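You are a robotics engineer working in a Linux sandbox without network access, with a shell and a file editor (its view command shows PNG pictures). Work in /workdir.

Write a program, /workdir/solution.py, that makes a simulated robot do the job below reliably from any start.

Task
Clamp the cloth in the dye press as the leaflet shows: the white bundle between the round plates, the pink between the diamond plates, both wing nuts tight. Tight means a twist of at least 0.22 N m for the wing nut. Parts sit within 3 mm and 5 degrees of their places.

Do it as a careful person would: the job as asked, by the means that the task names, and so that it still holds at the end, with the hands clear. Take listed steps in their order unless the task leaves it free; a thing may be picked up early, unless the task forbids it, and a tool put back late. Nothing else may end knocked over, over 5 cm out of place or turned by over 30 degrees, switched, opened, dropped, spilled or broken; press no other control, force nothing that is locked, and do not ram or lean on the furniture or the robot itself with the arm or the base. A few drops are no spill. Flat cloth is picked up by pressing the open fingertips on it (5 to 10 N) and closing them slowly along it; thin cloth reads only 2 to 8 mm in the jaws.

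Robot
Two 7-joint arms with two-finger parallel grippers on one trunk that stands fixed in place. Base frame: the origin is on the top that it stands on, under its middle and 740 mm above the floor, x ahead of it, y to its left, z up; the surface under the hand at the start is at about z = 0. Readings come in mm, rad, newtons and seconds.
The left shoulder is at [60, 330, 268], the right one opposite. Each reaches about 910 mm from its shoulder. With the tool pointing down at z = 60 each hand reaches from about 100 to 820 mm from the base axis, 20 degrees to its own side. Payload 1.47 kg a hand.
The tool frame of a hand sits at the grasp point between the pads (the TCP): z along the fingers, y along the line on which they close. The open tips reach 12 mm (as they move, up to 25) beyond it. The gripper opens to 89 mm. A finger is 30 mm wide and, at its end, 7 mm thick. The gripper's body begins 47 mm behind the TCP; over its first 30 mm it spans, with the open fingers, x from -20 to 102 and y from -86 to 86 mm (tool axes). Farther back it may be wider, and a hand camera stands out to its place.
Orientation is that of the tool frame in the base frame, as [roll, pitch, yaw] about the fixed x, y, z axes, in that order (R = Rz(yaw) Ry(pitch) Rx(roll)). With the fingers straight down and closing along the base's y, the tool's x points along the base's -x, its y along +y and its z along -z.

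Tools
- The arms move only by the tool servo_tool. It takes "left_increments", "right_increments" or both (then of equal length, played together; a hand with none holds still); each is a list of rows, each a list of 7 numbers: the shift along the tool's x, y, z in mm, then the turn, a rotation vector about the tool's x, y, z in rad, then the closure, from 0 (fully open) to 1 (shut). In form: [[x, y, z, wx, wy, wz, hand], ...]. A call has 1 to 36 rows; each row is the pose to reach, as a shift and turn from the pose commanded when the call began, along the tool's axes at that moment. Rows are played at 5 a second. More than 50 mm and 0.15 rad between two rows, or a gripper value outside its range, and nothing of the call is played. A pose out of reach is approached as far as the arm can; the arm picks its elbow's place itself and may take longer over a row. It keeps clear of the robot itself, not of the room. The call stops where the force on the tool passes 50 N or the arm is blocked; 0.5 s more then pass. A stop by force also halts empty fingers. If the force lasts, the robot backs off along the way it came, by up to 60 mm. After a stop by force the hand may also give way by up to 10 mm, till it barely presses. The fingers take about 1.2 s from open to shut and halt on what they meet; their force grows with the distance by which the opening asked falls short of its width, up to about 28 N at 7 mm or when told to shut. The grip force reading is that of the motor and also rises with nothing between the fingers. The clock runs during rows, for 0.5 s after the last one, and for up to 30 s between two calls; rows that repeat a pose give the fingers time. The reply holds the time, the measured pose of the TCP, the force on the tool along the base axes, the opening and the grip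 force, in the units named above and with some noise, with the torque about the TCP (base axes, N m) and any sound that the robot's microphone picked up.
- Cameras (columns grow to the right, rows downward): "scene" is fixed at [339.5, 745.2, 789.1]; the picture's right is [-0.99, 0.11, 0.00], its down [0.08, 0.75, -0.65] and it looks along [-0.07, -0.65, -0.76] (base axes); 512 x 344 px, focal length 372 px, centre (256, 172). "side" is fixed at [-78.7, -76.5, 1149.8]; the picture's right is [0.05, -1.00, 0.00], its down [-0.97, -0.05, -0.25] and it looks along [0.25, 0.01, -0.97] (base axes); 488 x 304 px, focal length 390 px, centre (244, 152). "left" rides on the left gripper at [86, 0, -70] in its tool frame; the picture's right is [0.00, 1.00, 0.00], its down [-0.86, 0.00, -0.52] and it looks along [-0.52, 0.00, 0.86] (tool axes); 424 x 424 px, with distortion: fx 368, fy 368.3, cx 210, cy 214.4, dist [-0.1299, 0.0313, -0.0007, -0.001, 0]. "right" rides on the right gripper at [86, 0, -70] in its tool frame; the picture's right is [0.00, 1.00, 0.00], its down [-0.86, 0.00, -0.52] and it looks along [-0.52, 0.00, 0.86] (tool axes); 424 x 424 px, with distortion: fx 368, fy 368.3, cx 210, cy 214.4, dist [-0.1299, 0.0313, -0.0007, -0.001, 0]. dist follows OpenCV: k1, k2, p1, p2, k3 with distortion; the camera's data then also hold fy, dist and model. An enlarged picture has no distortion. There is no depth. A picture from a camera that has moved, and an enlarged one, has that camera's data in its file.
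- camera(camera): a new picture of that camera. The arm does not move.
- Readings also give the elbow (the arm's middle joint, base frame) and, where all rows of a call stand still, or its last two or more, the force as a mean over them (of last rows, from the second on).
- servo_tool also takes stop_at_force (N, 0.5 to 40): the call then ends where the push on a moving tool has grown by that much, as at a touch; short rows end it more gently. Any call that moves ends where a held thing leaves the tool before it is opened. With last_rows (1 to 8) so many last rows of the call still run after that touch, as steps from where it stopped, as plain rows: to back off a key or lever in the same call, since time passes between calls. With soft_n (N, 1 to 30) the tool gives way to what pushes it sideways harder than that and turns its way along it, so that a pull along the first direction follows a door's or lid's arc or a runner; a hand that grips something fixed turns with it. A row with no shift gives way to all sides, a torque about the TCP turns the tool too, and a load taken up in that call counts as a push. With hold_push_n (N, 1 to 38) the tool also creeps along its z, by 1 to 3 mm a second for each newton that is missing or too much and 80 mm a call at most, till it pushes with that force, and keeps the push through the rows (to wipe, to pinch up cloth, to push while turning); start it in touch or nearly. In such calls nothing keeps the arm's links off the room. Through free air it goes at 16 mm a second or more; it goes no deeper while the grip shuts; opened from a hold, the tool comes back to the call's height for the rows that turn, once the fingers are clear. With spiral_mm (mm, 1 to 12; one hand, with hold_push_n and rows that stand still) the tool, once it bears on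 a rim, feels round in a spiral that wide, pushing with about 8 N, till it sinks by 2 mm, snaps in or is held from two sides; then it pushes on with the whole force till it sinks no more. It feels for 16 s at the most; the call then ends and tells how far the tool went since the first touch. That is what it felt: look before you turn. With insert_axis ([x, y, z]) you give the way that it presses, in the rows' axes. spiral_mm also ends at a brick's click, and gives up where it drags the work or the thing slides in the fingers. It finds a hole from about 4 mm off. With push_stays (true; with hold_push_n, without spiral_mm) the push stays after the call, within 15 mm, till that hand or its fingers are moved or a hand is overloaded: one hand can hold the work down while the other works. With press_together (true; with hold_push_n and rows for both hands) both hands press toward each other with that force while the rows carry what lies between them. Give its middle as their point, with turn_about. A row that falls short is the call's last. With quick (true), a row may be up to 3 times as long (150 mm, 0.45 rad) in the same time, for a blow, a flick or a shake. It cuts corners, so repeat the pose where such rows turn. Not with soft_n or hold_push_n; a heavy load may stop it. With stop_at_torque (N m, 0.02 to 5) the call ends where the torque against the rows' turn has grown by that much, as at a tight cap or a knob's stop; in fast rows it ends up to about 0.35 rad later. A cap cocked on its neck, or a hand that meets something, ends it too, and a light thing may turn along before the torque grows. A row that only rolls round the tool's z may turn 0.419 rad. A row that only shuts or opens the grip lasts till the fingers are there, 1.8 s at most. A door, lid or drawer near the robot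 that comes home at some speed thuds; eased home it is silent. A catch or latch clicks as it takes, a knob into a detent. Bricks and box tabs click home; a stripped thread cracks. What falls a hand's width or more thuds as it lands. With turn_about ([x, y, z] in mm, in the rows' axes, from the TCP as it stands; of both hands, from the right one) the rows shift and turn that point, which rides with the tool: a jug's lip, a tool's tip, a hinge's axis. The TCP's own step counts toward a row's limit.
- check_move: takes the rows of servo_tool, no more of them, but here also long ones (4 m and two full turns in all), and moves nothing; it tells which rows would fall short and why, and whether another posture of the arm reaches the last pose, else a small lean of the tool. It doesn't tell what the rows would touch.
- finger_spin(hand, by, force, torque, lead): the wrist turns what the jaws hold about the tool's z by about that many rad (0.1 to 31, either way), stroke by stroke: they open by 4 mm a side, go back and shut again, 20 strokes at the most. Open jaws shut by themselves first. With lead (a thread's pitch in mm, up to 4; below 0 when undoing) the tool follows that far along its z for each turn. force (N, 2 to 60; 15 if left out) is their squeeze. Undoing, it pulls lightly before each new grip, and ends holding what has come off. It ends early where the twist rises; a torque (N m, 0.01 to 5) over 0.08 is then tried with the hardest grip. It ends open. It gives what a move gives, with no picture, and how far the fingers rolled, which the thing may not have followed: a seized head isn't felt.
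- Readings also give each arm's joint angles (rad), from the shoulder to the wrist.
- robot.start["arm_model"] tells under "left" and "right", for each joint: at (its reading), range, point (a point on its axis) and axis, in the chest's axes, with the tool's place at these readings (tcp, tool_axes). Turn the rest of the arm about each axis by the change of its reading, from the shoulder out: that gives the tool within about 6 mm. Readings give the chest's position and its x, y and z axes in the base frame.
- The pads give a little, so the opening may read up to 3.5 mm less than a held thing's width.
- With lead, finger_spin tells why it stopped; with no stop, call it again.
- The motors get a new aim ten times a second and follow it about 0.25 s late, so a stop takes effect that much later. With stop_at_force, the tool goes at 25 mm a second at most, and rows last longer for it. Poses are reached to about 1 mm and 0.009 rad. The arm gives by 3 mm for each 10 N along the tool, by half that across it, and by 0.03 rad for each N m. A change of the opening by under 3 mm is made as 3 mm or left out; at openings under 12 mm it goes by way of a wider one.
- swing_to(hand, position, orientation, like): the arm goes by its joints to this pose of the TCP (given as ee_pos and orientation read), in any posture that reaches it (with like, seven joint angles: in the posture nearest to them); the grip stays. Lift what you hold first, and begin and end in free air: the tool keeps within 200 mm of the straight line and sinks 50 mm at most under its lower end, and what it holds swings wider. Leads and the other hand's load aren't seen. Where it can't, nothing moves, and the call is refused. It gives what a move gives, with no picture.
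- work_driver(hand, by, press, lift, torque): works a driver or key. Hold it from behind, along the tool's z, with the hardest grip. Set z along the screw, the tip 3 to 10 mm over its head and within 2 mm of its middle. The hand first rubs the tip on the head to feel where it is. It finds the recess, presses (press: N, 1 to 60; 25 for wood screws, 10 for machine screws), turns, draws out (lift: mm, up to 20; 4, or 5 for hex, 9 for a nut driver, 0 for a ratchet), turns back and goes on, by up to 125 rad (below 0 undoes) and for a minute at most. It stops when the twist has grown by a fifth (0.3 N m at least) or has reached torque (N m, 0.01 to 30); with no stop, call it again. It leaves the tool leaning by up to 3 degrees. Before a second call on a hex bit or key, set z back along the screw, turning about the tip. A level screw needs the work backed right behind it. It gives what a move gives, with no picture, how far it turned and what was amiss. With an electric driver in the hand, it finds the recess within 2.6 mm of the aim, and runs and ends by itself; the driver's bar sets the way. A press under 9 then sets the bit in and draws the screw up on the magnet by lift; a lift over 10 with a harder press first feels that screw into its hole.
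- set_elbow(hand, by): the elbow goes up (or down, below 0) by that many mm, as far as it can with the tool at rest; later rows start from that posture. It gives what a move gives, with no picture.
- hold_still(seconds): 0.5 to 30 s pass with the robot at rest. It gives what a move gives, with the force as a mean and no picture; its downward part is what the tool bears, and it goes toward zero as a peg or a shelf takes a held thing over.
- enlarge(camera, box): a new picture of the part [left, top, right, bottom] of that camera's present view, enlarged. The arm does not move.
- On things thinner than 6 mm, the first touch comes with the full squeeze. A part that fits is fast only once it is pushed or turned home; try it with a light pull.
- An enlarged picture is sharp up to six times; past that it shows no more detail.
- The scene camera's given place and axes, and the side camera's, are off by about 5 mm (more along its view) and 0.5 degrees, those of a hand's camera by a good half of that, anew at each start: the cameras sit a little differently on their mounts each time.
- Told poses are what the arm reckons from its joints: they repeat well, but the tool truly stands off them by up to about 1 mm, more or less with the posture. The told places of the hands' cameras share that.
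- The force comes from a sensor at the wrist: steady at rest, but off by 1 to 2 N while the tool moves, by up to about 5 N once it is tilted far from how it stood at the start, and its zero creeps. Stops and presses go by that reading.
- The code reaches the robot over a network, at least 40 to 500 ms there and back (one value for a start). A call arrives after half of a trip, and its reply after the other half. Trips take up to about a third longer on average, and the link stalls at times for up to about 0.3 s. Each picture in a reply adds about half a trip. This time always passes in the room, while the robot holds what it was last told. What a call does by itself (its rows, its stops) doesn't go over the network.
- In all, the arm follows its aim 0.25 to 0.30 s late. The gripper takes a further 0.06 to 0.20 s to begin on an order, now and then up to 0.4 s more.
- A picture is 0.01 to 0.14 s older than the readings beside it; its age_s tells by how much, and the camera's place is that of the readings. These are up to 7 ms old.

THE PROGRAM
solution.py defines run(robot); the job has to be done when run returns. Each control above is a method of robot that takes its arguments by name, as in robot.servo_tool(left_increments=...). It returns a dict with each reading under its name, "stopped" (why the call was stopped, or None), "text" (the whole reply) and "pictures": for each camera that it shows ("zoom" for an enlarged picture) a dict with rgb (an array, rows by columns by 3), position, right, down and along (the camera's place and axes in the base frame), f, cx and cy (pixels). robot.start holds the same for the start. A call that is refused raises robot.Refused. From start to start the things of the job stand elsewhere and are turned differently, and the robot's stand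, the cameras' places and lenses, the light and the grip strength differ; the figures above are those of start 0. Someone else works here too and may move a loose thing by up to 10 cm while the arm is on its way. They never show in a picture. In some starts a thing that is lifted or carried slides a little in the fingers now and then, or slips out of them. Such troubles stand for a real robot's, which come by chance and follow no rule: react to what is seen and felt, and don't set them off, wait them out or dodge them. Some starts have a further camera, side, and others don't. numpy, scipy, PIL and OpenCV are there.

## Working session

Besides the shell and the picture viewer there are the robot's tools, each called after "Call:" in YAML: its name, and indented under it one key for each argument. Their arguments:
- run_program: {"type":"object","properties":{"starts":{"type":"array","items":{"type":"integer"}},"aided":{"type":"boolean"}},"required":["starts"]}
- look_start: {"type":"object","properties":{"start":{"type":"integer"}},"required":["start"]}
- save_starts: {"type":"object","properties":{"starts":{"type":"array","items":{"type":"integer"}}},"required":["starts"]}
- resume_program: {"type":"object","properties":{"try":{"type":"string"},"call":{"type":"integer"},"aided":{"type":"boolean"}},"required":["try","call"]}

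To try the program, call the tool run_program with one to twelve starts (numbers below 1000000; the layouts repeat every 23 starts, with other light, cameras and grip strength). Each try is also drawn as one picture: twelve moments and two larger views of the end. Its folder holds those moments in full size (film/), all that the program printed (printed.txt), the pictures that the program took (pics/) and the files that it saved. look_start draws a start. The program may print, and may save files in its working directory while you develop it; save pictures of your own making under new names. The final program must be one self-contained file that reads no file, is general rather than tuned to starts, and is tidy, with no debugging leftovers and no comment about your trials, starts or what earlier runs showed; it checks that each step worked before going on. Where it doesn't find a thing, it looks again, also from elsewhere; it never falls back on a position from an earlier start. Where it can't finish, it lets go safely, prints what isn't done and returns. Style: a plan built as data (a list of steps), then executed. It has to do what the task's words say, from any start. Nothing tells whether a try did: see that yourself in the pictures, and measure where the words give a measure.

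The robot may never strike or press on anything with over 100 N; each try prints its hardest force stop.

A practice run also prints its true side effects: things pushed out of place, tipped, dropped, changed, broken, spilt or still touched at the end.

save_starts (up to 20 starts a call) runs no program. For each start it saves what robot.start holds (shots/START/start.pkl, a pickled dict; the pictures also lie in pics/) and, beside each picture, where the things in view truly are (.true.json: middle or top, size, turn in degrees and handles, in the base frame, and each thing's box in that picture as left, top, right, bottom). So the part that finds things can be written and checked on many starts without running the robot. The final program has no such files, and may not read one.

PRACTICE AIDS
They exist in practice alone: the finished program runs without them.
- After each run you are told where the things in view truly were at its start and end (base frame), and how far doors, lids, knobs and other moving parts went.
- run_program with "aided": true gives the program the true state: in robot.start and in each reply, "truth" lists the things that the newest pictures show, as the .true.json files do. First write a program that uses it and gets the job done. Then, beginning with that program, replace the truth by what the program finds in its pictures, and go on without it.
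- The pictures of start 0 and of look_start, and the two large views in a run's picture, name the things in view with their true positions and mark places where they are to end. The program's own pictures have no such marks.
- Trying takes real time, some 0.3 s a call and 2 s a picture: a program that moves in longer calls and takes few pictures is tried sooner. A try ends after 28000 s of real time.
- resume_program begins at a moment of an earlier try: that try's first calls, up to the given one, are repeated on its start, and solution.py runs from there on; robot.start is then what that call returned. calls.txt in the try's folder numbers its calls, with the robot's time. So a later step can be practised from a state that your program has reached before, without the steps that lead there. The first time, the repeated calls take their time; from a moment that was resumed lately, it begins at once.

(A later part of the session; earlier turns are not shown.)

```bash
cd /workdir && sed -n 292,705p src/e_job.py
```

```text
    def sweeps(self, stud, relief):
        """Ways to turn a nut on this stud: the cost, the arm, the yaw to start at and the stroke."""
        yaws, options = np.arange(0, 2 * PI, PI / 12), []
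        for arm in self.arms:
            poses = [np.array([*stud[:2], NUT_SEAT + NUT_GRIP, yaw, 0.0]) for yaw in yaws]
            costs = [self.cost(arm, [pose, at_height(pose, TRAVEL_HEIGHT)], SPIN_OPENING, relief) for pose in poses]
            for first, count in product(range(len(yaws)), (12, 6)):
                wind, stroke = arm.wrist(poses[first])[1], count * PI / 12
                if wind - stroke > -PI:
                    effort = abs(wind - stroke / 2) / 5 + 3 * (stroke < PI) + 0.2 * (arm is not self.working)
                    options.append((effort + max(costs[first - k] for k in range(count + 1)), arm, yaws[first], stroke))
        return options

    def awkwardness(self, press, relief):
        """How hard it is to work at the press if it stands like this."""
        if relief.room_at(studs_of(press)).min() < NUT.length / 2 + 12:
            return np.inf
        plate = Thing(ROUND, press @ shift(z=BASE_TOP))
        stacking = min(self.grip_cost(arm, plate, Grip(yaw, ahead=BETWEEN_STUDS), relief)
                       for arm, yaw in product(self.arms, grip_yaws(plate)))
        return max(stacking, *(min(cost for cost, *_ in self.sweeps(stud, relief)) for stud in studs_of(press)))

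    def tows(self, relief, present):
        """Ways to pull the press to a better place: the stud to take, the poses on the way and the parts in it."""
        table, options = self.table, []
        for index, angle, length in product((0, 1), np.radians(np.arange(-45, 46, 15)), (25, 40, 60, 80, 100, 120)):
            path = towed(table.press, index, angle, length)
            if min(relief.room_at(Thing(BASE, pose).points).min() for pose in path[4:]) < 4:
                continue
            cost = max(self.awkwardness(pose, relief) for pose in path[-2:])
            if cost < min(present, 9) - 0.25:
                ends = [studs_of(pose, STUD_GRIP)[index] for pose in (path[0], path[-1])]
                ways = [[np.r_[end, yaw, 0.0] for end in ends] for yaw in np.arange(0, 2 * PI, PI / 6)]
                in_way = [thing for thing in table.loose if any(covers(pose, thing) for pose in path[1:])]
                effort = length / 100 + 0.6 * (length > NEAR_HOME) + abs(angle) / 2 + 0.4 * len(in_way)
                effort += min(max(map(arm.strain, way)) for arm, way in product(self.arms, ways))
                options.append((cost + 2 * (cost > AWKWARD) + effort, ways, path, in_way))
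        return cheapest(options)

    def prepare_press(self, step):
        """Measure the press, and slide it if it stands too near something to work there."""
        table = self.table
        for _ in range(8):
            self.use(min(self.arms, key=lambda arm: abs(distance(arm.shoulder, table.press[:3, 3]) - 420)
                         + 100 * (arm is not self.working)))
            self.measure_press(self.working)
            table.kept_free = []
            relief = table.relief(without=table.loose, press=False)
            present = self.awkwardness(table.press, relief)
            log('AWKWARD', round(present, 2))  #D
            for ways, path, in_way in self.tows(relief, present)[:12:2] if present > AWKWARD else ():
                if hold := self.sliding_hold(ways, STUD):
                    break
            else:
                return
            log('TOW', np.round(studs_of(path[-1])).tolist(), [t.kind.name for t in in_way])  #D
            if in_way:
                table.kept_free = path
                self.relay(in_way[:1])
            else:
                self.slide(hold, STUD)
        raise Trouble("there is no room to work round the press")

    def sliding_hold(self, ways, kind):
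        """An arm, and the poses of one of the ways, by which it can take a part of this kind and slide it; or None."""
        relief = self.table.relief(press=False)
        options = [(self.cost(arm, [start, end, at_height(start, TRAVEL_HEIGHT)], kind.width + 20, relief)
                    + abs(arm.wrist(start)[1]) / 10 + 0.3 * (arm is not self.working), arm, start, end)
                   for arm, (start, end) in product(self.arms, ways)]
        for arm, start, end in cheapest(options):
            self.use(arm)
            if self.can_visit(arm, [at_height(start, TRAVEL_HEIGHT), start, end]):
                return arm, start, end
        return None

    def slide(self, hold, kind):
        if hold is None:
            raise Trouble(f"neither hand gets at the {kind.name}")
        arm, start, end = hold
        arm.opening = kind.width + 20
        self.travel(arm, at_height(start, TRAVEL_HEIGHT))
        if arm.feel(start, 4.0, 5.0):
            raise Trouble(f"the fingers met something above the {kind.name}")
        if not kind.holes:
            arm.trim(start)
        arm.set_jaws(kind.width - 9)
        if abs(arm.gap - kind.width) > 5:
            raise Trouble(f"the fingers missed the {kind.name}")
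        arm.feel(arm.pose + end - start, 25.0, 4.0)
        self.let_go(arm)
        self.withdraw(arm)

    def return_press(self, step):
        """Slide the press back if it has come far from where it stood."""
        table = self.table
        for _ in range(3):
            back = np.r_[table.home[:3, 3] - table.press[:3, 3], wrap(heading(table.home) - heading(table.press)), 0.0]
            excess = max(np.hypot(*back[:2]) / NEAR_HOME, abs(back[3]) / 0.45)
            if excess < 1:
                return
            bar = Thing(BAR, table.press @ FITTING[BAR, 0].seat)
            starts = [Grip(yaw, rise=1.5).pose(bar) for yaw in grip_yaws(bar)]
            self.slide(self.sliding_hold([(start, start + back * (1 - 0.85 / excess)) for start in starts], BAR), BAR)
            self.measure_press(self.working)
        raise Trouble("the press does not slide back")

    # Taking a part

    def seatings(self, arm, step, in_hand, relief):
        """The poses of the hand that put a part, held like this, in its place; best first, with their costs."""
        options = []
        for yaw in np.arange(0, 2 * PI, PI / 8 if step.kind.pivot else PI):
            pose = hand_pose(self.table.press @ step.seat @ turn("z", yaw) @ np.linalg.inv(in_hand))
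            cost = self.cost(arm, [pose, at_height(pose, TRAVEL_HEIGHT)], step.kind.width + 12, relief)
            options.append((cost + abs(arm.wrist(pose)[1]) / 10, pose))
        return sorted((option for option in options if option[0] < np.inf), key=lambda option: option[0])

    def seats_by_arm(self, step):
        """For each arm that can put this step's part in its place: the poses for that, with their costs."""
        model = Thing(step.kind, np.eye(4))
        in_hand = np.linalg.inv(hand_frame(fitting_grips(model)[0].pose(model)))
        relief = self.table.relief(press=False)
        return {arm: seats for arm in self.arms if (seats := self.seatings(arm, step, in_hand, relief))}

    def grip_cost(self, arm, thing, grip, relief, spare=0.0):
        far, near, pose = approach_to(grip.pose(thing))
        awkward = 2 * abs(grip.tilt) + abs(grip.ahead) / 60 + grip.rise / 5 + abs(arm.wrist(far)[1]) / 10
        awkward += 2 * abs(thing.pose[2, grip.by]) * (thing.kind is not WASHER)
        vain_tries = sum(distance(pose, vain) < 12 and abs(wrap(pose[3] - vain[3], PI)) < 0.5 for vain in self.vain_grips)
        awkward += vain_tries if vain_tries < 2 else np.inf
        return awkward + self.cost(arm, [pose, near, (near + far) / 2, far], grip.opening(thing) + spare, relief)

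    def handy_places(self, arm, held, tilt, relief, fitters=()):
        """Poses of the hand that set a held part down in the open, where one of the fitters can go on with it."""
        spots = box_points((180, 460), (-480, 480), (0, 0), 20)
        spots = spots[relief.room_at(spots) > held.kind.width / 2 + 12]
        costs = np.linalg.norm(spots - self.table.press[:3, 3], axis=1) / 6 - np.minimum(relief.room_at(spots), 80)
        costs += abs(np.linalg.norm(spots[:, :2] - arm.shoulder[:2], axis=1) - 350) / 4
        costs += sum(80 * (np.linalg.norm(spots - spot, axis=1) < 60) for spot in self.spots_tried)
        gap = min(np.ptp(held.points[:, 1]) + 13, FULL_GAP)
        for spot in spots[np.argsort(costs)][:200]:
            options = []
            for yaw in np.arange(0, 2 * PI, PI / 6):
                hanging = Thing(held.kind, hand_frame([0, 0, 0, yaw, tilt]) @ held.pose)
                pose = np.array([*(spot - hanging.middle)[:2], -hanging.points[:, 2].min(), yaw, tilt])
                after = Thing(held.kind, hand_frame(pose) @ held.pose).settled()
                if relief.room_at(after.points).min() < 12:
                    continue
                cost = self.cost(arm, approach_to(moved(pose, up=2)), gap, relief)
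                if cost < 1.3:
                    takers = product(fitters or self.arms, fitting_grips(after)[::3 if after.kind is WASHER else 1])
                    cost += min(self.grip_cost(taker, after, grip, relief, 8.0) - 2 * abs(grip.tilt)
                                for taker, grip in [*takers, *product(self.arms, righting_grips(after))])
                if cost < 1.3:
                    options.append((cost + abs(arm.wrist(pose)[1]) / 5, pose))
            yield from (pose for pose, in cheapest(options)[:1])

    def ranked_grips(self, things, grips, arm_costs):
        """Ways to take one of the things, best first: the arm, the thing and the grip."""
        options = []
        for thing in things:
            relief = self.table.relief(without=[thing])
            doubt = 3 * (1 - thing.score) + distance(thing.middle, self.table.press[:3, 3]) / 500
            options += [(doubt + cost + 0.3 * (arm is not self.working) + self.grip_cost(arm, thing, grip, relief),
                         arm, thing, grip) for grip in grips(thing) for arm, cost in arm_costs.items()]
        return cheapest(options)

    def direct_grip(self, things, fitters):
        """An arm, a thing and a grip with which it can go straight onto the press, or None.

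        An arm that turns out not to get to the press is taken off the fitters.
        """
        for arm, thing, grip in self.ranked_grips(things, fitting_grips, {arm: fitters[arm][0][0] for arm in fitters}):
            if arm in fitters:
                self.use(arm)
                if not any(self.can_visit(arm, approach_to(seat)) for _, seat in fitters[arm]):
                    del fitters[arm]
                elif self.can_visit(arm, approach_to(grip.pose(thing))):
                    return arm, thing, grip
        return None

    def relay(self, things, fitters=()):
        """Move one of the things to an open place where it is handier, and stand it up if it lies on its side."""
        either = dict.fromkeys(self.arms, 0.0)
        for arm, thing, grip in (self.ranked_grips(things, righting_grips, either)
                                 + self.ranked_grips(things, levelling_grips, either)
                                 + self.ranked_grips(things, shifting_grips, either)[:20]):
            pose = grip.pose(thing)
            self.use(arm)
            if not self.can_visit(arm, approach_to(pose)):
                continue
            held = Thing(thing.kind, np.linalg.inv(hand_frame(pose)) @ thing.pose)
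            places = self.handy_places(arm, held, grip.tilt - grip.tip_back, self.table.relief(without=[thing]), fitters)
            for place in islice(places, 0, 9, 3):
                if self.can_visit(arm, approach_to(pose), approach_to(place)):
                    if self.pick(arm, thing, grip):
                        self.set_down(arm, place)
                    return arm.untwist()
        if not any(map(self.drag, things)):
            for thing in things:
                self.table.forget(thing)
            raise Trouble(f"the {things[0].kind.name} is out of reach")

    def pulls(self, thing, relief):
        """Shifts that would bring a part to where it can be gripped, best first."""
        options = []
        for angle, length in product(np.arange(0, 2 * PI, PI / 6), (40, 85)):
            pull = length * turn("z", angle)[:3, 0]
            rooms = [relief.room_at(thing.points + share * pull).min() for share in (0.3, 0.5, 0.75, 1.0)]
            after = Thing(thing.kind, shift(*pull) @ thing.pose)
            cost = min((self.grip_cost(arm, after, grip, relief, 8.0)
                        for arm, grip in product(self.arms, shifting_grips(after)[::3])), default=0.0)
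            options.append((min(cost, 4) + 2 * rooms.count(0) - min(rooms[-1], 60) / 60, np.r_[pull, 0, 0]))
        return [pull for pull, in cheapest(options)]

    def touches(self, thing, pull, relief):
        """Ways to pull a part with the shut fingertips, pressed on it or held behind it; best first.

        Each is an arm, its pose just above the touch, and by how much it rises from the touch.
        """
        kind, way, options, full_relief = thing.kind, pull[:3] / np.linalg.norm(pull), [], self.table.relief()
        vain_tries = sum(distance(spot, thing.middle) < 10 for spot in self.spots_tried)
        rather_press = (vain_tries + bool(kind.pivot)) % 2
        for along in (0.0,) if kind.pivot else (-0.38, 0.0, 0.38):
            spot = apply(thing.pose, [along * kind.length, 0, kind.height / 2]) * [1, 1, 0]
            near = thing.points[np.linalg.norm(thing.points[:, :2] - spot[:2], axis=1) < kind.width * 0.6]
            on_top, behind = spot + [0, 0, near[:, 2].max()], spot + way * (((near - spot) @ way).min() - 22)
            for (tips, rise, dislike), arm, yaw, tilt in product(((on_top, -2.2, 1), (behind, 2.0, 2 * rather_press)),
                                                                 self.arms, np.arange(0, 2 * PI, PI / 6), (0, 0.45, 0.8)):
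                start = with_tips_at(np.array([*tips + [0, 0, 4], yaw, tilt]), 0.0)
                cost = self.cost(arm, approach_to(start), 0.0, full_relief)
                if cost < np.inf:
                    cost = max(cost, self.cost(arm, [start + pull / 2], 0.0, relief),
                               self.cost(arm, approach_to(start + pull), SHEDDING_OPENING, relief))
                    cost += 5 * dislike + abs(along) + tilt + max(170 - distance(start, arm.shoulder), 0) / 30
                    options.append((cost, arm, start, rise))
        return cheapest(options)

    def drag(self, thing):
        """Draw out a part that no grip gets at. False if no hand can."""
        relief = self.table.relief(without=[thing])
        ways = ((pull, *touch) for pull in self.pulls(thing, relief) for touch in self.touches(thing, pull, relief)[:8:2])
        for pull, arm, start, rise in islice(ways, 32):
            self.use(arm)
            if self.can_visit(arm, approach_to(start) + approach_to(start + pull)[::-1]):
                log('DRAG', arm.side, thing.kind.name, np.round(start, 2), np.round(pull), rise)  #D
                far, near, _ = approach_to(start)
                arm.opening = 0.0
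                self.travel(arm, far)
                self.table.forget(thing)
                self.spots_tried.append(thing.middle)
                if not (arm.feel(near, 4.0, 5.0) or arm.feel(start, 4.0, 5.0)) and arm.feel(moved(start, up=-9), 3.0, 1.2):
                    arm.feel(moved(arm.pose, up=rise) + pull, 18.0, 4.0)
                    arm.move(moved(arm.pose, up=7))
                    arm.set_jaws(SHEDDING_OPENING)
                self.withdraw(arm)
                arm.untwist()
                self.look_round(thing.middle + pull[:3])
                return True
        return False

    def recognise(self, view, thing):
        """Bring a part's pose up to date from a view; False if it is no longer there."""
        pose, support = fit([view], thing.kind, thing.pose, search=4.0)
        filled, _ = likeness(view, thing.kind, pose)
        log('recognise', thing.kind.name, np.round(pose[:3, 3], 2), np.round(pose[:3, 3] - thing.pose[:3, 3], 2), round(np.degrees(heading(pose)), 1), round(support, 2), round(filled, 2)); draw(view, thing.kind.name, apply(pose, thing.kind.shape.points))  #D
        if support + filled < 1.25:
            return False
        thing.pose = pose
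        return True

    def close_in(self, arm, thing, grip):
        """Look at a part from afar and from near. Gives it as it is seen, or None if a new choice is needed."""
        table, kind = self.table, thing.kind

        def unchanged(other):
            return (other.kind is kind and distance(other.middle, thing.middle) < 12 and other.on_mat
                    and other.pose[:3, 2] @ thing.pose[:3, 2] > 0.95
                    and abs(wrap(grip.pose(other)[3] - grip.pose(thing)[3])) < 0.3)

        view = arm.look()
        seen = [other for other in table.note_parts(view, self.wanted())
                if other.kind is kind and distance(other.middle, thing.middle) < 12]
        if seen and not unchanged(seen[0]):
            return None
        if seen or self.recognise(view, thing):
            thing = (seen or [thing])[0]
            table.forget(thing)
            arm.move(approach_to(grip.pose(thing))[1], 35.0)
            if self.recognise(arm.look(around(thing.middle, 22) if kind.pivot else None), thing):
                return thing
        if kind in self.missing():
            self.look_round(thing.middle)
        for found in filter(unchanged, table.loose):
            self.travel(arm, approach_to(grip.pose(found))[0])
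            table.forget(found)
            return found
        return None

    def pick(self, arm, thing, grip):
        """Take a part. False if it turns out to lie elsewhere or otherwise."""
        kind = thing.kind
        log('PICK', arm.side, kind.name, np.round(thing.middle), grip)  #D
        arm.opening = grip.opening(thing)
        self.travel(arm, approach_to(grip.pose(thing))[0])
        self.table.forget(thing)
        if thing.on_mat:
            thing = self.close_in(arm, thing, grip)
            if thing is None:
                return False
            arm.move(backed_off(grip.pose(thing), 26))
        far, near, pose = approach_to(grip.pose(thing))
        self.vain_grips.append(pose)
        if arm.feel(pose, 5.0, 5.0) and arm.frame[2, 3] > pose[2] + 3:
            raise Trouble(f"the fingers met something above the {kind.name}")
        if kind is NUT and grip.tip_back:
            arm.feel(moved(arm.pose, up=-4), 1.5, 0.5)      # a wing tip may lie right on the mat
        arm.set_jaws(grip.width(thing) - 10 if thing.upright and not kind.pivot else 0.0)
        arm.rest()
        log('gripped', arm.gap, round(grip.width(thing), 1), arm.reading('finger_force'), arm.reading('ft_force'))  #D
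        if not max(arm.opening + 2, (grip.width(thing) - 6) * thing.on_mat) < arm.gap < grip.width(thing) + 8:
            raise Trouble(f"the fingers missed the {kind.name}")
        self.vain_grips.pop()
        arm.held = Thing(kind, np.linalg.inv(arm.frame) @ thing.pose)
        arm.held.pose[1, 3] -= arm.held.middle[1]
        if thing.on_mat:
            arm.move(near, 13.0)
            arm.move(far, 30.0)
            return True
        if grip.tip_back:
            arm.feel(levelled(arm.pose, arm.held), 8.0, 2.0)
        if arm.feel(moved(approach_to(arm.pose)[0], up=max(pose[2] - 90, 0) + 20), 8.0, 5.0):
            arm.held = None
            raise Trouble(f"the {kind.name} is caught")
        return True

    def withdraw(self, arm):
        """Draw the hand straight back to where it can travel, or failing that, to where it came down from."""
        far, near, here = approach_to(arm.pose)
        if here[2] < TRAVEL_HEIGHT - 1 and arm.play(between(here, near, 13.0) + between(near, far, 35.0)):
            if arm.feel(arm.aloft, 8.0, 5.0):
                raise Trouble(f"the {arm.side} hand is caught")

    def let_go(self, arm):
        arm.held = None
        arm.set_jaws(max(arm.gap + 12, arm.opening) if arm.gap > arm.opening + 2 else arm.opening)

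    def set_down(self, arm, place):
        log('SETDOWN', np.round(place, 2))  #D
        far, near, _ = approach_to(place)
        self.travel(arm, far)
        arm.move(moved(place, up=near[2] - place[2]), 30.0)
        if not (arm.feel(moved(place, up=4), 3.0, 5.0) or arm.feel(moved(place, up=-6), 2.5, 1.2)):
            arm.feel(moved(place, up=-60), 2.5, 2.0)
        thing = Thing(arm.held.kind, arm.frame @ arm.held.pose)
        self.table.loose.append(thing.settled())
        self.spots_tried.append(thing.middle)
        self.let_go(arm)
        if not thing.kind.pivot and abs(thing.pose[2, 1]) > 0.8:
            self.tip_over(arm, thing)
        self.withdraw(arm)

    def tip_over(self, arm, thing):
        """Nudge a part that stands on its edge between the open fingers, so that it lies down."""
        arm.move(at_height(arm.pose, max(arm.pose[2], 0.75 * thing.kind.width + tip_reach(arm.gap))))
        arm.feel(moved(arm.pose, left=arm.gap / 2 + thing.kind.height + 4), 6.0)

    def fetch(self, step):
        """Get this step's part into a hand that can put it in its place. Gives the arm."""
        self.spots_tried = []
        for _ in range(12):
            self.working.untwist()
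            self.keep_likeliest()
            if not self.table.of_kind(step.kind):
                self.search(step.kind)
            things, fitters = self.table.of_kind(step.kind), self.seats_by_arm(step)
            if not things:
                raise Trouble(f"no {step.kind.name} is to be seen")
            choice = self.direct_grip(things, fitters)
            if not fitters:
                raise Trouble("neither arm gets to the press")
            if choice is None:
                self.relay(things, fitters)
            elif self.pick(*choice):
                return choice[0]
        raise Trouble(f"the {step.kind.name} could not be taken")

    # Putting a part on the press

    def sight(self, arm, step):
        """From just beside the part's place, see how it sits in the fingers and where the nearest stud is."""
        table, kind = self.table, step.kind
        relief = table.relief(press=False)
        seatings = self.seatings(arm, step, arm.held.pose, relief)
        asides = [(36, 0), (30, -25), (30, 25)] if kind.pivot else [(0, -36), (0, 36)]
        options = [(3 * cost + self.cost(arm, [pose], arm.gap, relief) + distance(pose, arm.pose) / 500, pose, seat)
                   for cost, seat in seatings
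                   for pose in (moved(at_height(seat, TRAVEL_HEIGHT), *aside) for aside in asides)]
        for pose, seat in cheapest(options):
            if self.can_visit(arm, [pose, at_height(seat, TRAVEL_HEIGHT), seat]):
                break
        else:
            raise Trouble(f"the {kind.name} can't be brought to the press like this")
        self.travel(arm, pose)
        camera = apply(arm.frame, CAMERA_PLACE)
        stud = table.studs()[(step.stud + 1) // 2] if step.stud else min(table.studs(), key=lambda s: distance(s, camera))
        close_up = np.vstack([around(stud, 14), around(apply(arm.frame, arm.held.middle), 20)])
        view = arm.look(close_up if kind.pivot else None)
        frame = view.carrier
        along = 0.01 if kind.pivot else 5.0
        pose, _ = fit([view], kind, frame @ arm.held.pose, (along, 2, 5, 0, 0, 0.1), 8.0, frame[:3, :3])
        pose, support = fit([view], kind, pose, (along, 2, 5, 0, 0.01 * along, 0.1), 3.0, frame[:3, :3])
        _h = np.linalg.inv(frame) @ pose; log('INHAND', kind.name, np.round(_h[:3, 3], 2), 'change', np.round(_h[:3, 3] - arm.held.pose[:3, 3], 2), np.round(Rotation.from_matrix(_h[:3, :3] @ arm.held.pose[:3, :3].T).as_rotvec(), 3), round(support, 2), np.round(likeness(view, kind, pose), 2)); draw(view, 'held', apply(pose, kind.shape.points))  #D
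        if support < 0.4:
```

```bash
cd /workdir && cat src/c_arm.py src/d_bench.py
```

```text
# ------------------------------------------------------------------------------------------ moving

PLAIN_POSTURE = [0.0, -0.6, 0.0, 2.2, 0.0, 1.5, 0.0]


def between(start, goal, step, turn_step=0.13):
    """Evenly spaced hand poses after start, up to goal."""
    change = goal - start
    count = max(np.linalg.norm(change[:3]) / step, np.linalg.norm(change[3:]) / turn_step, 1.0)
    return list(np.linspace(start, goal, int(np.ceil(count)) + 1)[1:])


class Arm:
    """One arm, its gripper and its camera."""

    def __init__(self, robot, side):
        self.robot, self.side, self.shoulder = robot, side, SHOULDERS[side]
        self.outward = np.sign(self.shoulder[1])
        self.reply = robot.start
        self.aim = self.frame
        self.aloft = self.pose      # the hand's last pose above everything on the table
        self.opening = self.gap
        self.held = None
        self.other = None
        mount = np.linalg.inv(self.frame) @ camera_frame(robot.start["pictures"][side])
        mount[:3, 3] = CAMERA_PLACE
        self.camera = Camera(mount)
        self.lens = View(robot.start["pictures"][side], self.camera)

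    def reading(self, name):
        return np.array(self.reply[f"{self.side}_{name}"], float)

    @property
    def gap(self):
        return float(self.reading("finger_gap"))

    @property
    def frame(self):
        frame = shift(*self.reading("ee_pos"))
        frame[:3, :3] = Rotation.from_euler("xyz", self.reading("orientation")).as_matrix()
        return frame

    @property
    def pose(self):
        """The pose last asked for, with its yaw counted the way the wrist is wound."""
        pose = hand_pose(self.aim)
        wound = self.bearing(pose) + PI + self.outward * self.reading("joint angles")[6]
        pose[3] = wound + wrap(pose[3] - wound)
        return pose

    def wrist(self, pose):
        """Where the wrist stands for this pose, and how far its last joint is wound from the middle."""
        frame = hand_frame(pose)
        x, y, _ = apply(np.linalg.inv(frame), self.shoulder)
        wind = np.arctan2(-y, -x)
        return apply(frame, [-76 * np.cos(wind), -76 * np.sin(wind), -247]), wind

    def bearing(self, pose):
        return np.arctan2(pose[1] - self.shoulder[1], pose[0] - self.shoulder[0])

    def unwound(self, pose):
        """The same pose, with its yaw counted so that the wrist stays within its range."""
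        wound = self.bearing(pose) + PI + self.wrist(pose)[1]
        return moved(pose, yaw=wound + wrap(pose[3] - wound) - pose[3])

    def strain(self, pose):
        """0 for an easy pose, more near the arm's limits, infinite beyond them."""
        wrist, wind = self.wrist(pose)
        stretch = np.linalg.norm(wrist - self.shoulder)
        berth = min(distance(pose, self.other.shoulder), distance(wrist, self.other.shoulder),
                    distance(moved(pose, ahead=-CAMERA_PLACE[0]), self.other.shoulder) + 35)
        if not 148 < stretch < 640 or abs(wind) > 3.0 or distance(wrist, self.shoulder) < 85 or berth < 165:
            return np.inf
        excesses = (185 - stretch) / 30, (stretch - 580) / 40, (abs(wind) - 2.3) * 3, (205 - berth) / 10
        return sum(max(0, excess) for excess in excesses)

    def route(self, start, goal, level):
        """Poses that lead up to a level, across in a curve round the arm's own foot, and down to the goal."""
        goal = self.unwound(goal)
        first, last = at_height(start, max(level, start[2])), at_height(goal, max(level, goal[2]))
        nearest = min(260.0, distance(first, self.shoulder), distance(last, self.shoulder))
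        corners = [start, first]
        if abs(self.bearing(first) - self.bearing(last)) > 2.0:
            corners.append(np.r_[self.shoulder[:2] + [280, 0], (first[2:] + last[2:]) / 2])
        for pose in between(corners[-1], last, 80.0, 0.39):
            out = pose[:2] - self.shoulder[:2]
            corners.append(np.r_[self.shoulder[:2] + out * max(1.0, nearest / np.linalg.norm(out)), pose[2:]])
        corners.append(goal)
        legs = [between(a, b, 42.0) for a, b in zip(corners, corners[1:]) if not np.allclose(a, b)]
        return sum(legs, []) or [goal]

    def rows(self, poses):
        rows, last = [], np.zeros(3)
        for pose in poses:
            change = np.linalg.inv(self.aim) @ hand_frame(pose)
            vector = Rotation.from_matrix(change[:3, :3]).as_rotvec()
            other_way = vector * (1 - 2 * PI / max(np.linalg.norm(vector), 1e-9))
            last = min(vector, other_way, key=lambda v: np.linalg.norm(v - last))
            rows.append([*change[:3, 3].tolist(), *last.tolist(), float(np.clip(1 - self.opening / FULL_GAP, 0, 1))])
        return rows

    def can_follow(self, *legs):
        """Ask the robot whether the arm gets along these lists of poses without meeting itself."""
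        stride = sum(map(len, legs)) // (36 - len(legs)) + 1
        poses = [pose for leg in legs for pose in leg[::-stride][::-1]]
        try:
            answer = self.robot.check_move(**{f"{self.side}_increments": self.rows(poses)})
        except self.robot.Refused as refusal:
            log('check refused', refusal)  #D
            return False
        log('check', self.side, np.round(poses[-1], 2), answer['text'][:150])  #D
        return "fall short" not in answer["text"]

    def play(self, poses, **options):
        """Follow the poses, one a row. Gives the reason if the robot stopped on the way."""
        while poses:
            rows = np.array(self.rows(poses[:36]))
            turns = np.linalg.norm(np.diff(rows[:, 3:6], axis=0), axis=1)
            tilted = np.linalg.norm(rows[1:, 3:5], axis=1) > 0.1
            count = 1 + int(np.argmax(np.r_[tilted & (turns > 0.148), True]))
            self.reply = self.robot.servo_tool(**{f"{self.side}_increments": rows[:count].tolist()}, **options)
            self.aim = hand_frame(poses[count - 1])
            log('  play', self.side[0], self.reply['clock'], count, np.round(poses[count - 1], 2), 'err', np.round(self.frame[:3, 3] - self.aim[:3, 3], 1), 'F', self.reading('ft_force'), 'M', self.reading('moment'), 'gap', self.gap, 'q', np.round(self.reading('joint angles')[[2, 4, 5, 6]], 1), options or '', (self.reply['stopped'] or '')[:90], extra(self.reply))  #D
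            stop = self.reply["stopped"]
            slack = 4 + 0.015 * np.linalg.norm(rows[count - 1, :3]) + 0.4 * np.linalg.norm(self.reading("ft_force"))
            if not stop and not self.within(slack):
                self.reply = self.robot.hold_still(seconds=1.0)
                stop = None if self.within(slack) else "it fell short"
            if stop or "hold_push_n" in options:
                self.other.reply = self.reply
                self.aim, self.other.aim = self.frame, self.other.frame
            self.check_hold()
            if stop:
                return stop
            if self.aim[2, 3] > TRAVEL_HEIGHT - 1:
                self.aloft = self.pose
            poses = poses[count:]
        return None

    def within(self, slack):
        """Whether the hand is this near its aim; a turn counts as it would 100 mm from the TCP."""
        miss = np.linalg.inv(self.aim) @ self.frame
        return max(np.linalg.norm(miss[:3, 3]), 100 * Rotation.from_matrix(miss[:3, :3]).magnitude()) < slack

    def check_hold(self):
        if self.held and (self.gap < min(self.opening + 1.5, 60) or "left the tool" in (self.reply["stopped"] or "")):
            kind, self.held = self.held.kind, None
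            raise Trouble(f"the {kind.name} slipped out of the fingers")

    def follow(self, poses):
        stop = self.play(poses)
        if stop:
            raise Trouble(f"the {self.side} arm was stopped: {stop}")

    def line_to(self, goal, step):
        start = self.pose
        return between(start, moved(goal, yaw=start[3] + wrap(goal[3] - start[3]) - goal[3]), step)

    def move(self, goal, step=25.0):
        self.follow(self.line_to(goal, step))

    def feel(self, goal, force, step=2.0):
        """Go straight toward the goal; True if something was touched on the way."""
        return self.play(self.line_to(goal, step), stop_at_force=force) is not None

    def untwist(self, in_any_case=False):
        """If the wrist has flipped or the elbow has drifted, go up and swing back to the plain posture."""
        joints = self.reading("joint angles")
        if not (in_any_case or abs(joints[2]) > 1.5 or abs(joints[4]) > 1.8):
            return
        log('UNTWIST', self.side, joints)  #D
        self.play(self.line_to(np.r_[self.pose[:2], 330.0, self.pose[3], 0.0], 20.0))
        if self.frame[2, 3] > TRAVEL_HEIGHT + 55:
            with suppress(self.robot.Refused):
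                self.reply = self.other.reply = self.robot.swing_to(
                    hand=self.side, position=[330.0, float(self.shoulder[1]), 380.0], orientation=[PI, 0.0, 0.0],
                    like=PLAIN_POSTURE)
                self.aim, self.other.aim = self.frame, self.other.frame
        log('UNTWISTED', self.reading("joint angles"), self.reply['stopped'])  #D

    def set_jaws(self, opening):
        self.opening = min(opening, FULL_GAP)
        self.play([self.pose])

    def feel_round(self):
        """Press the held part on a stud's tip and circle until the hole takes it."""
        self.play([self.pose] * 3, hold_push_n=5.0, spiral_mm=4.0)
        log('SPIRAL', self.reply['stopped'], extra(self.reply))  #D

    def rest(self):
        self.reply = self.robot.hold_still(seconds=0.5)
        self.check_hold()

    def trim(self, goal):
        """In free air, take out what the hand still misses of the goal."""
        for _ in range(3):
            self.rest()
            miss = goal - hand_pose(self.frame)
            miss[3] = wrap(miss[3])
            if np.hypot(miss[0], miss[1]) < 0.3 and abs(miss[3]) < 0.004:
                return
            self.move(self.pose + miss * [0.8, 0.8, 0, 0.8, 0])

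    def look(self, points=None):
        """A view from the hand's camera, enlarged round the given points if there are any."""
        self.rest()
        if not self.within(1.6):
            self.aim = self.frame
        if points is None:
            picture = self.robot.camera(camera=self.side)["pictures"][self.side]
        else:
            pixels = self.lens.project(apply(np.linalg.inv(self.frame), points))
            limits = np.array(self.lens.size[::-1])
            size = int(np.clip(np.ptp(pixels, axis=0).max(), 72, limits.min()))
            left, top = np.clip((pixels.min(0) + pixels.max(0) - size) / 2, 0, limits - size).astype(int).tolist()
            picture = self.robot.enlarge(camera=self.side, box=[left, top, left + size, top + size])["pictures"]["zoom"]
        view = View(picture, self.camera, self.frame, self.gap)
        if points is None and len(self.camera.grid_sightings) < 10:
            self.camera.calibrate(view)
        keep(self, picture, view)  #D
        return view


# --------------------------------------------------------------------------------------- the table

HAND_BOXES = [
    ((-28, 28), (-50, 50), (-140, -50)),    # housing
    ((-34, 34), (-34, 34), (-290, -140)),   # wrist
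    ((74, 105), (-19, 19), (-99, -70)),     # camera
    ((40, 70), (0, 0), (-115, -100)),       # its strut
    ((-60, -40), (-16, 16), (-121, -82)),   # plug
]


@lru_cache(maxsize=None)
def hand_model(gap):
    """Points all over the fingers, points all over the rest of the hand, and boxes that enclose them."""
    steps = np.linspace((gap / 2 + 16, tip_reach(gap) - 45), (min(gap / 2 + 47, 86), -55), 4)[1:]
    body = HAND_BOXES + [((-10, 10), (side * (y - 15), side * y), (-68, z + 3)) for y, z in steps for side in (-1, 1)]
    fingers = finger_boxes(gap, -1) + finger_boxes(gap, 1)
    return (np.vstack([box_points(*box, 11) for box in fingers]), np.vstack([box_points(*box, 23) for box in body]),
            np.sort(fingers + body, axis=2))


class Relief:
    """The heights of what stands on the table, and points along the studs, to keep a hand clear of them."""

    def __init__(self, chart, heights, studs, kept_free):
        self.chart, self.heights, self.studs = chart, heights, studs
        self.widened = cv2.dilate(heights, disc(2))
        self.room = cv2.distanceTransform((heights + kept_free <= 0).astype(np.uint8), cv2.DIST_L2, 3) * chart.cell

    def height_at(self, points):
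        return self.chart.read(self.heights, points)

    def room_at(self, points):
        return self.chart.read(self.room, points)

    def clear(self, arm, pose, gap, held=None):
        """Whether the hand, and what it holds, is clear of everything at this pose."""
        frame = hand_frame(pose)
        fingers, body, boxes = hand_model(round(gap))
        if held:
            body = np.vstack([body, held.points[::5]])
            boxes = np.vstack([boxes, [np.c_[held.points.min(0), held.points.max(0)]]])
        studs = apply(np.linalg.inv(frame), self.studs)[:, None]
        fingers, body = apply(frame, fingers), np.vstack([apply(frame, body), arm.wrist(pose)[0] - [0, 0, 70]])
        return not (((studs > boxes[..., 0] - 6) & (studs < boxes[..., 1] + 6)).all(2).any()
                    or (fingers[:, 2] < self.height_at(fingers) + 0.5).any()
                    or (body[:, 2] < self.chart.read(self.widened, body) + 3).any())


def studs_of(press, z=STUD_TOP):
    return apply(press, [(-STUD_OFFSET, 0, z), (STUD_OFFSET, 0, z)])


def towed(press, index, angle, length):
    """The poses that the press goes through when it is pulled by one stud, at this angle to its length."""
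    sign, poses = 2 * index - 1, [press]
    step = sign * 5 * (press @ turn("z", angle))[:3, 0]
    for _ in range(round(length / 5)):
        studs = studs_of(poses[-1])
        lead = studs[index] + step
        dx, dy, _ = sign * (lead - studs[1 - index])
        poses.append(flat_pose(*lead[:2], np.arctan2(dy, dx)) @ shift(-sign * STUD_OFFSET))
    return poses


def covers(press, thing):
    """Whether the press's base, standing like this, would come too near a loose part."""
    points = apply(np.linalg.inv(press), thing.points)
    return bool((abs(points[:, :2]) < (BASE.length / 2 + 10, BASE.width / 2 + 7)).all(1).any())


class Table:
    """What is known of the table: the loose parts, the press with its stack, and what is in the way."""

    def __init__(self):
        self.chart = Chart(4)
        self.bare = np.zeros(self.chart.size, np.uint8)
        self.leaflet = None
        self.press = None
        self.home = None        # where the press stood at first
        self.kept_free = []     # poses of the press that no part may be put in the way of
        self.loose = []
        self.stacked = {}       # for each step, its part with a pose relative to the press

    def studs(self, z=STUD_TOP):
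        return studs_of(self.press, z)

    def press_parts(self):
        studs = [Thing(STUD, shift(*foot)) for foot in self.studs(0.0)]
        stack = [Thing(part.kind, self.press @ part.pose) for part in self.stacked.values()]
        return [Thing(BASE, self.press), *studs, *stack]

    def things(self):
        return self.press_parts() + self.loose

    def of_kind(self, kind):
        return [thing for thing in self.loose if thing.kind is kind]

    def note_bare(self, view):
        mat = cv2.morphologyEx(view.colours["mat"], cv2.MORPH_CLOSE, disc(1))
        self.bare |= sample(cv2.morphologyEx(mat, cv2.MORPH_OPEN, disc(3)), view.project(self.chart.points(0.0)))

    def note_parts(self, view, kinds, trust=1.0):
        """Add the parts that a view shows to the loose ones, and give them."""
        ignore = np.zeros(view.size, np.uint8)
        for part in self.press_parts():
            ignore |= view.silhouette(part.kind.shape, part.pose)
        seen = [thing for kind in kinds for thing in detect(view, kind, cv2.dilate(ignore, disc(3)))]
        for thing in seen:
            log('seen', thing.kind.name, np.round(thing.middle, 1), round(np.degrees(heading(thing.pose)), 1), thing.upright, round(thing.score, 2))  #D
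            thing.score *= trust
            same = [other for other in self.loose
                    if other.kind is thing.kind and distance(other.middle, thing.middle) < 0.9 * thing.kind.width]
            if trust >= 1 or all(other.score < thing.score for other in same):
                self.loose = [other for other in self.loose if other not in same] + [thing]
        return seen

    def review(self, views, kinds):
        """From several views of one place, doubt the parts that no longer show and add those of these kinds that do."""
        for thing in self.loose:
            fills = [likeness(view, thing.kind, thing.pose)[0] for view in views if view.shows(thing.points).all()]
            if thing.on_mat and len(fills) > 1:
                log('review', thing.kind.name, np.round(thing.middle), np.round(fills, 2), round(thing.score, 2))  #D
                thing.score = min(thing.score, 0.3 + max(fills))
        for view in views:
            self.note_parts(view, kinds, trust=0.85)

    def forget(self, thing):
        self.loose = [other for other in self.loose if other is not thing]

    def relief(self, without=(), press=True):
        chart = self.chart
        depth, width, height = LEAFLET_SIZE
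        x, y, _ = np.moveaxis(apply(np.linalg.inv(self.leaflet), chart.points(0.0)), 2, 0)
        heights = np.where((x > -4) & (abs(y) < width / 2 + 10), np.minimum(x * height / depth, height) + 12, 0)
        known = (x > -30) & (abs(y) < width / 2 + 30)
        columns = [(shoulder, 66, 16) for shoulder in SHOULDERS.values()]
        columns += [(shoulder, 46, 340) for shoulder in SHOULDERS.values()]
        columns += [((0, 0), 48, 80), ((-10, 0), 18, 600), ((-70, 0), 48, 600)]
        heights[(abs(chart.xy) < (73, 26)).all(2)] = POST_TOP
        for place, radius, top in columns:
            away = np.linalg.norm(chart.xy - place[:2], axis=2)
            heights = np.maximum(heights, top * (away < radius))
            known |= away < radius + 70
        for thing in self.things() if press else self.loose:
            footprint = chart.footprint(thing.kind.shape, thing.pose)
            self.bare |= cv2.dilate(footprint, disc(3))
            if thing not in without:
                tops = np.zeros(chart.size, np.float32)
                np.maximum.at(tops, chart.cells(thing.points), thing.points[:, 2])
                tops = cv2.dilate(tops, disc(thing.kind.width / 2 / chart.cell + 1))
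                heights = np.maximum(heights, footprint * tops)
        clutter = cv2.morphologyEx(((self.bare == 0) & ~known).astype(np.uint8), cv2.MORPH_OPEN, disc(6))
        studs = np.vstack([self.studs(z) for z in np.arange(STUD_TOP, BASE_TOP, -10)]) if press else np.zeros((0, 3))
        kept_free = sum(chart.footprint(BASE.shape, pose) for pose in self.kept_free)
        return Relief(chart, np.maximum(heights, clutter * CLUTTER_HEIGHT).astype(np.float32), studs, kept_free)


# ------------------------------------------------------------------------------------------- grips

ENDS, SIDES, FACES = range(3)
RIGHTING_TILT, RIGHTING_TURN = 0.95, 1.37
BETWEEN_STUDS = -4.0    # grips this far toward the camera leave both studs clear of the hand


@dataclass(frozen=True)
class Grip:
    """A way to take a part."""
    yaw: float              # roughly: it follows the part's own heading
    tilt: float = 0.0
    ahead: float = 0.0      # of the part's middle
    by: int = SIDES
    rise: float = 0.0       # over the usual height
    tip_back: float = 0.0   # by how much the tilt lessens before the part is put down

    def section(self, thing):
        """The yaw of the hand, and the part's points between the pads, ahead and to the left of its middle."""
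        yaw = self.yaw
        if thing.kind is not WASHER or abs(thing.pose[2, 2]) < 0.7:
            yaw += wrap(grip_yaws(thing, self.by)[0] - yaw, PI)
        points = apply(turn("z", -yaw) @ shift(*-thing.middle[:2]), thing.points)
        return yaw, points[abs(points[:, 0] - self.ahead) < PAD_HALF_WIDTH + 5]

    def width(self, thing):
        return float(np.ptp(self.section(thing)[1][:, 1]))

    def opening(self, thing):
        return min(self.width(thing) + 13, FULL_GAP)

    def pose(self, thing):
        kind, (yaw, points) = thing.kind, self.section(thing)
        if self.tip_back and not kind.pivot:    # square to a sloping plate
            return backed_off(np.array([*thing.middle, yaw, self.tilt]), tip_reach(kind.width) - kind.height / 2)
        pivot = (kind.pivot - kind.height / 2) * thing.pose[:2, 2] @ [np.cos(yaw), np.sin(yaw)] if kind.pivot else 0.0
        heights = points[abs(points[:, 0] - self.ahead) < (20 if kind.pivot else 4), 2]
        z = max(heights.min(), heights.max() - 30, 0.0) + (1.5 if kind.holes else 3.0) + self.rise
        past_corner = 2 / np.tan(2 * self.tilt) if self.tilt else 0.0
        lowest = moved(np.array([*thing.middle[:2], z, yaw, self.tilt]), ahead=self.ahead + pivot + past_corner,
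                       left=(points[:, 1].min() + points[:, 1].max()) / 2)
        return with_tips_at(lowest, min(np.ptp(points[:, 1]), FULL_GAP))


def with_tips_at(pose, gap):
    """The pose of the hand that brings the lowest edge of its fingertips to the place of this pose."""
    edge = shift(-np.sign(pose[4]) * PAD_HALF_WIDTH, 0, tip_reach(gap))
    return hand_pose(hand_frame(pose) @ np.linalg.inv(edge))


def grip_yaws(thing, by=SIDES):
    """The yaws at which the jaws close along one of a part's axes; none if that is too steep."""
    axis = thing.pose[:3, by]
    if thing.kind is WASHER and by != FACES:
        if abs(thing.pose[2, 2]) >= 0.7:
            return np.arange(0, 2 * PI, PI / 8)
        axis = np.cross(thing.pose[:3, 2], [0, 0, 1])
    return np.arctan2(axis[1], axis[0]) + np.array([PI / 2, -PI / 2]) if abs(axis[2]) < 0.75 else []


def fitting_grips(thing):
    """Grips with which a part can go straight onto the press."""
    ahead = 0.0 if thing.kind.pivot else BETWEEN_STUDS
    ready = thing.upright and (thing.on_mat or not thing.kind.holes)
    return [Grip(yaw, ahead=ahead) for yaw in grip_yaws(thing)] if ready else []


def righting_grips(thing):
    """Grips with which a small part on its side is stood up, or a nut on its wings is laid on its side."""
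    toward_top = np.arctan2(thing.pose[1, 2], thing.pose[0, 2])
    excess = min(thing.pitch - ON_ITS_SIDE, RIGHTING_TURN)
    if thing.upright or not thing.on_mat:
        return []
    if excess > 0.2:
        return [Grip(toward_top, min(excess - lean, RIGHTING_TILT), by=ENDS, tip_back=excess) for lean in (0.0, 0.3)]
    yaws = [toward_top] if thing.kind is NUT else [toward_top, toward_top + PI]
    return [Grip(yaw, RIGHTING_TILT, by=ENDS, tip_back=RIGHTING_TURN) for yaw in yaws]


def levelling_grips(thing):
    """Grips with which a plate that leans, or hangs on the studs, is brought level before it is lifted."""
    if thing.kind.holes < 2 or abs(thing.pose[2, 1]) > 0.4:
        return []
    slopes = [(yaw, np.arctan(thing.pose[2, 0] / (thing.pose[:3, 0] @ turn("z", yaw)[:3, 0]))) for yaw in grip_yaws(thing)]
    return [Grip(yaw, slope, tip_back=slope) for yaw, slope in slopes if 0.06 < abs(slope) < 0.8]


def shifting_grips(thing):
    """All grips that will do to move a part to a handier place."""
    kind = thing.kind
    ways = [ENDS, SIDES, FACES] if kind is NUT else [SIDES, FACES]
    offsets = [0.0] if kind.pivot else [0.0, -52.0, 52.0] if kind.holes else [0.0, -22.0, 22.0]
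    level = np.hypot(*thing.pose[:2, 0])
    tilts = [0.0, 0.25, -0.25, 0.45, -0.45, 0.62, 0.8]
    rises = [0.0] if thing.on_mat else [0.0, 2.5]
    return [Grip(yaw, tilt, ahead * level, by, rise) for by in ways
            for yaw, tilt, ahead, rise in product(grip_yaws(thing, by), tilts, offsets, rises)]


def levelled(pose, held):
    """The upright pose of a tilted hand that lifts the lower end of a held plate to the height of the other."""
    low = held.middle - [np.sign(pose[4]) * STUD_OFFSET, 0, 0]
    upright = hand_pose(hand_frame(pose) @ shift(*low) @ turn("y", -pose[4]) @ shift(*-low))
    return moved(upright, up=2 * STUD_OFFSET * abs(np.sin(pose[4])))


def approach_to(pose):
    """The poses from which a hand looks at a part, from afar and from near, and the one where it grips."""
    rise = max(TRAVEL_HEIGHT - pose[2], 0.0)
    return [at_height(backed_off(pose, min(90, rise)), pose[2] + rise), backed_off(pose, min(38, rise)), pose]
```

```bash
cd /workdir && d=$(ls -d runs/034_start98*) && grep -n -A14 "PICK left wing nut \[ 320" $d/log.txt | cut -c1-330; ls $d | head -30; ls $d/film | head -20
```

```text
973:PICK left wing nut [ 320. -100.    8.] Grip(yaw=np.float64(1.0450868277002283), tilt=0.95, ahead=0.0, by=0, rise=0.0, tip_back=1.37)
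974-check left [363.91 -25.51 168.     1.05   0.95] every row is in reach
975-  play l 1005.2 20 [363.91 -25.51 168.     1.05   0.95] err [-0.   1.1  0. ] F [-0.4  0.8 -0.2] M [-0.07 -0.03  0.09] gap 51.5 q [-1.5 -1.   1.  -0.9]   
976-VIEW 102 left 1006.4
977-seen wing nut [ 321.2 -102.7    8. ] 148.5 False 0.94
978-  play l 1009.3 4 [344.35 -64.84  50.32   1.02   0.95] err [ 6.6  8.4 17.7] F [-0.4  0.9 -0.1] M [-0.06 -0.03  0.1 ] gap 51.5 q [-1.8 -1.   0.8 -1. ]  stopped in row 4 (left hand): the arm was blocked (forearm on something outside); the comm the left forearm leant on something, up to 53 N | hardest press of base, trunk or ar
979-TROUBLE the left arm was stopped: stopped in row 4 (left hand): the arm was blocked (forearm on something outside); the commanded pose is now the measured one
980-STEP put on the second wing nut 1 1009.3 97 04:08:36
981-  play l 1011.0 1 [350.9  -56.4   68.     1.02   0.93] err [-0.2 -1.  -0.1] F [-0.4  0.8 -0.1] M [-0.06 -0.03  0.09] gap 51.5 q [-1.8 -1.   0.8 -1. ]   hardest press of base, trunk or arm so far: 51 N | stops so far: 1
982-  play l 1012.9 6 [388.52   5.16 168.     1.02   0.93] err [ 0.5 -0.4  0.1] F [-0.2  0.7 -0.1] M [-0.05 -0.02  0.07] gap 51.5 q [-1.5 -0.8  1.  -1. ]   hardest press of base, trunk or arm so far: 51 N | stops so far: 1
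983-UNTWIST left [ 2.211 -1.6   -1.517  2.213 -0.805  1.045 -1.028]
984-  play l 1015.4 9 [388.52   5.16 330.     1.02   0.  ] err [ 0.3 -0.4 -0.3] F [ 0.   0.6 -0.1] M [-0.08  0.02  0.01] gap 51.5 q [-1.2 -0.7  1.7 -0.8]   hardest press of base, trunk or arm so far: 51 N | stops so far: 1
985-UNTWISTED [ 0.003 -0.677  0.     2.19  -0.003  1.628  0.   ] None
986-check left [175.94 -50.06 200.     3.14   0.  ] every row is in reach
987-  play l 1022.8 12 [175.94 -50.06 200.     3.14   0.  ] err [-0.  -1.2  1.3] F [-0.2  0.5  0.3] M [-0.06 -0.01  0.01] gap 51.5 q [1.1 0.5 1.1 0.9]   hardest press of base, trunk or arm so far: 51 N | stops so far: 1
calls.txt
d011_001_stud.jpg
d011_002_stud.jpg
d013_003_round_plate.jpg
d014_004_held.jpg
d014_005_stud.jpg
d014_006_stud.jpg
d015_007_stud.jpg
d015_008_stud.jpg
d015_009_placed.jpg
d017_010_white_bundle.jpg
d018_011_hunt.jpg
d019_012_hunt.jpg
d020_013_hunt.jpg
d021_014_hunt.jpg
d023_015_white_bundle.jpg
d024_016_stud.jpg
d024_017_stud.jpg
d024_018_stud.jpg
d024_019_placed.jpg
d025_020_hunt.jpg
d026_021_hunt.jpg
d027_022_hunt.jpg
d028_023_hunt.jpg
d030_024_white_bundle.jpg
d031_025_held.jpg
d031_026_stud.jpg
d032_027_stud.jpg
d032_028_stud.jpg
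d032_029_stud.jpg
00_0s.png
01_40s.png
02_109s.png
03_156s.png
04_254s.png
05_350s.png
06_536s.png
07_741s.png
08_919s.png
09_1074s.png
10_1325s.png
11_1513s.png
```

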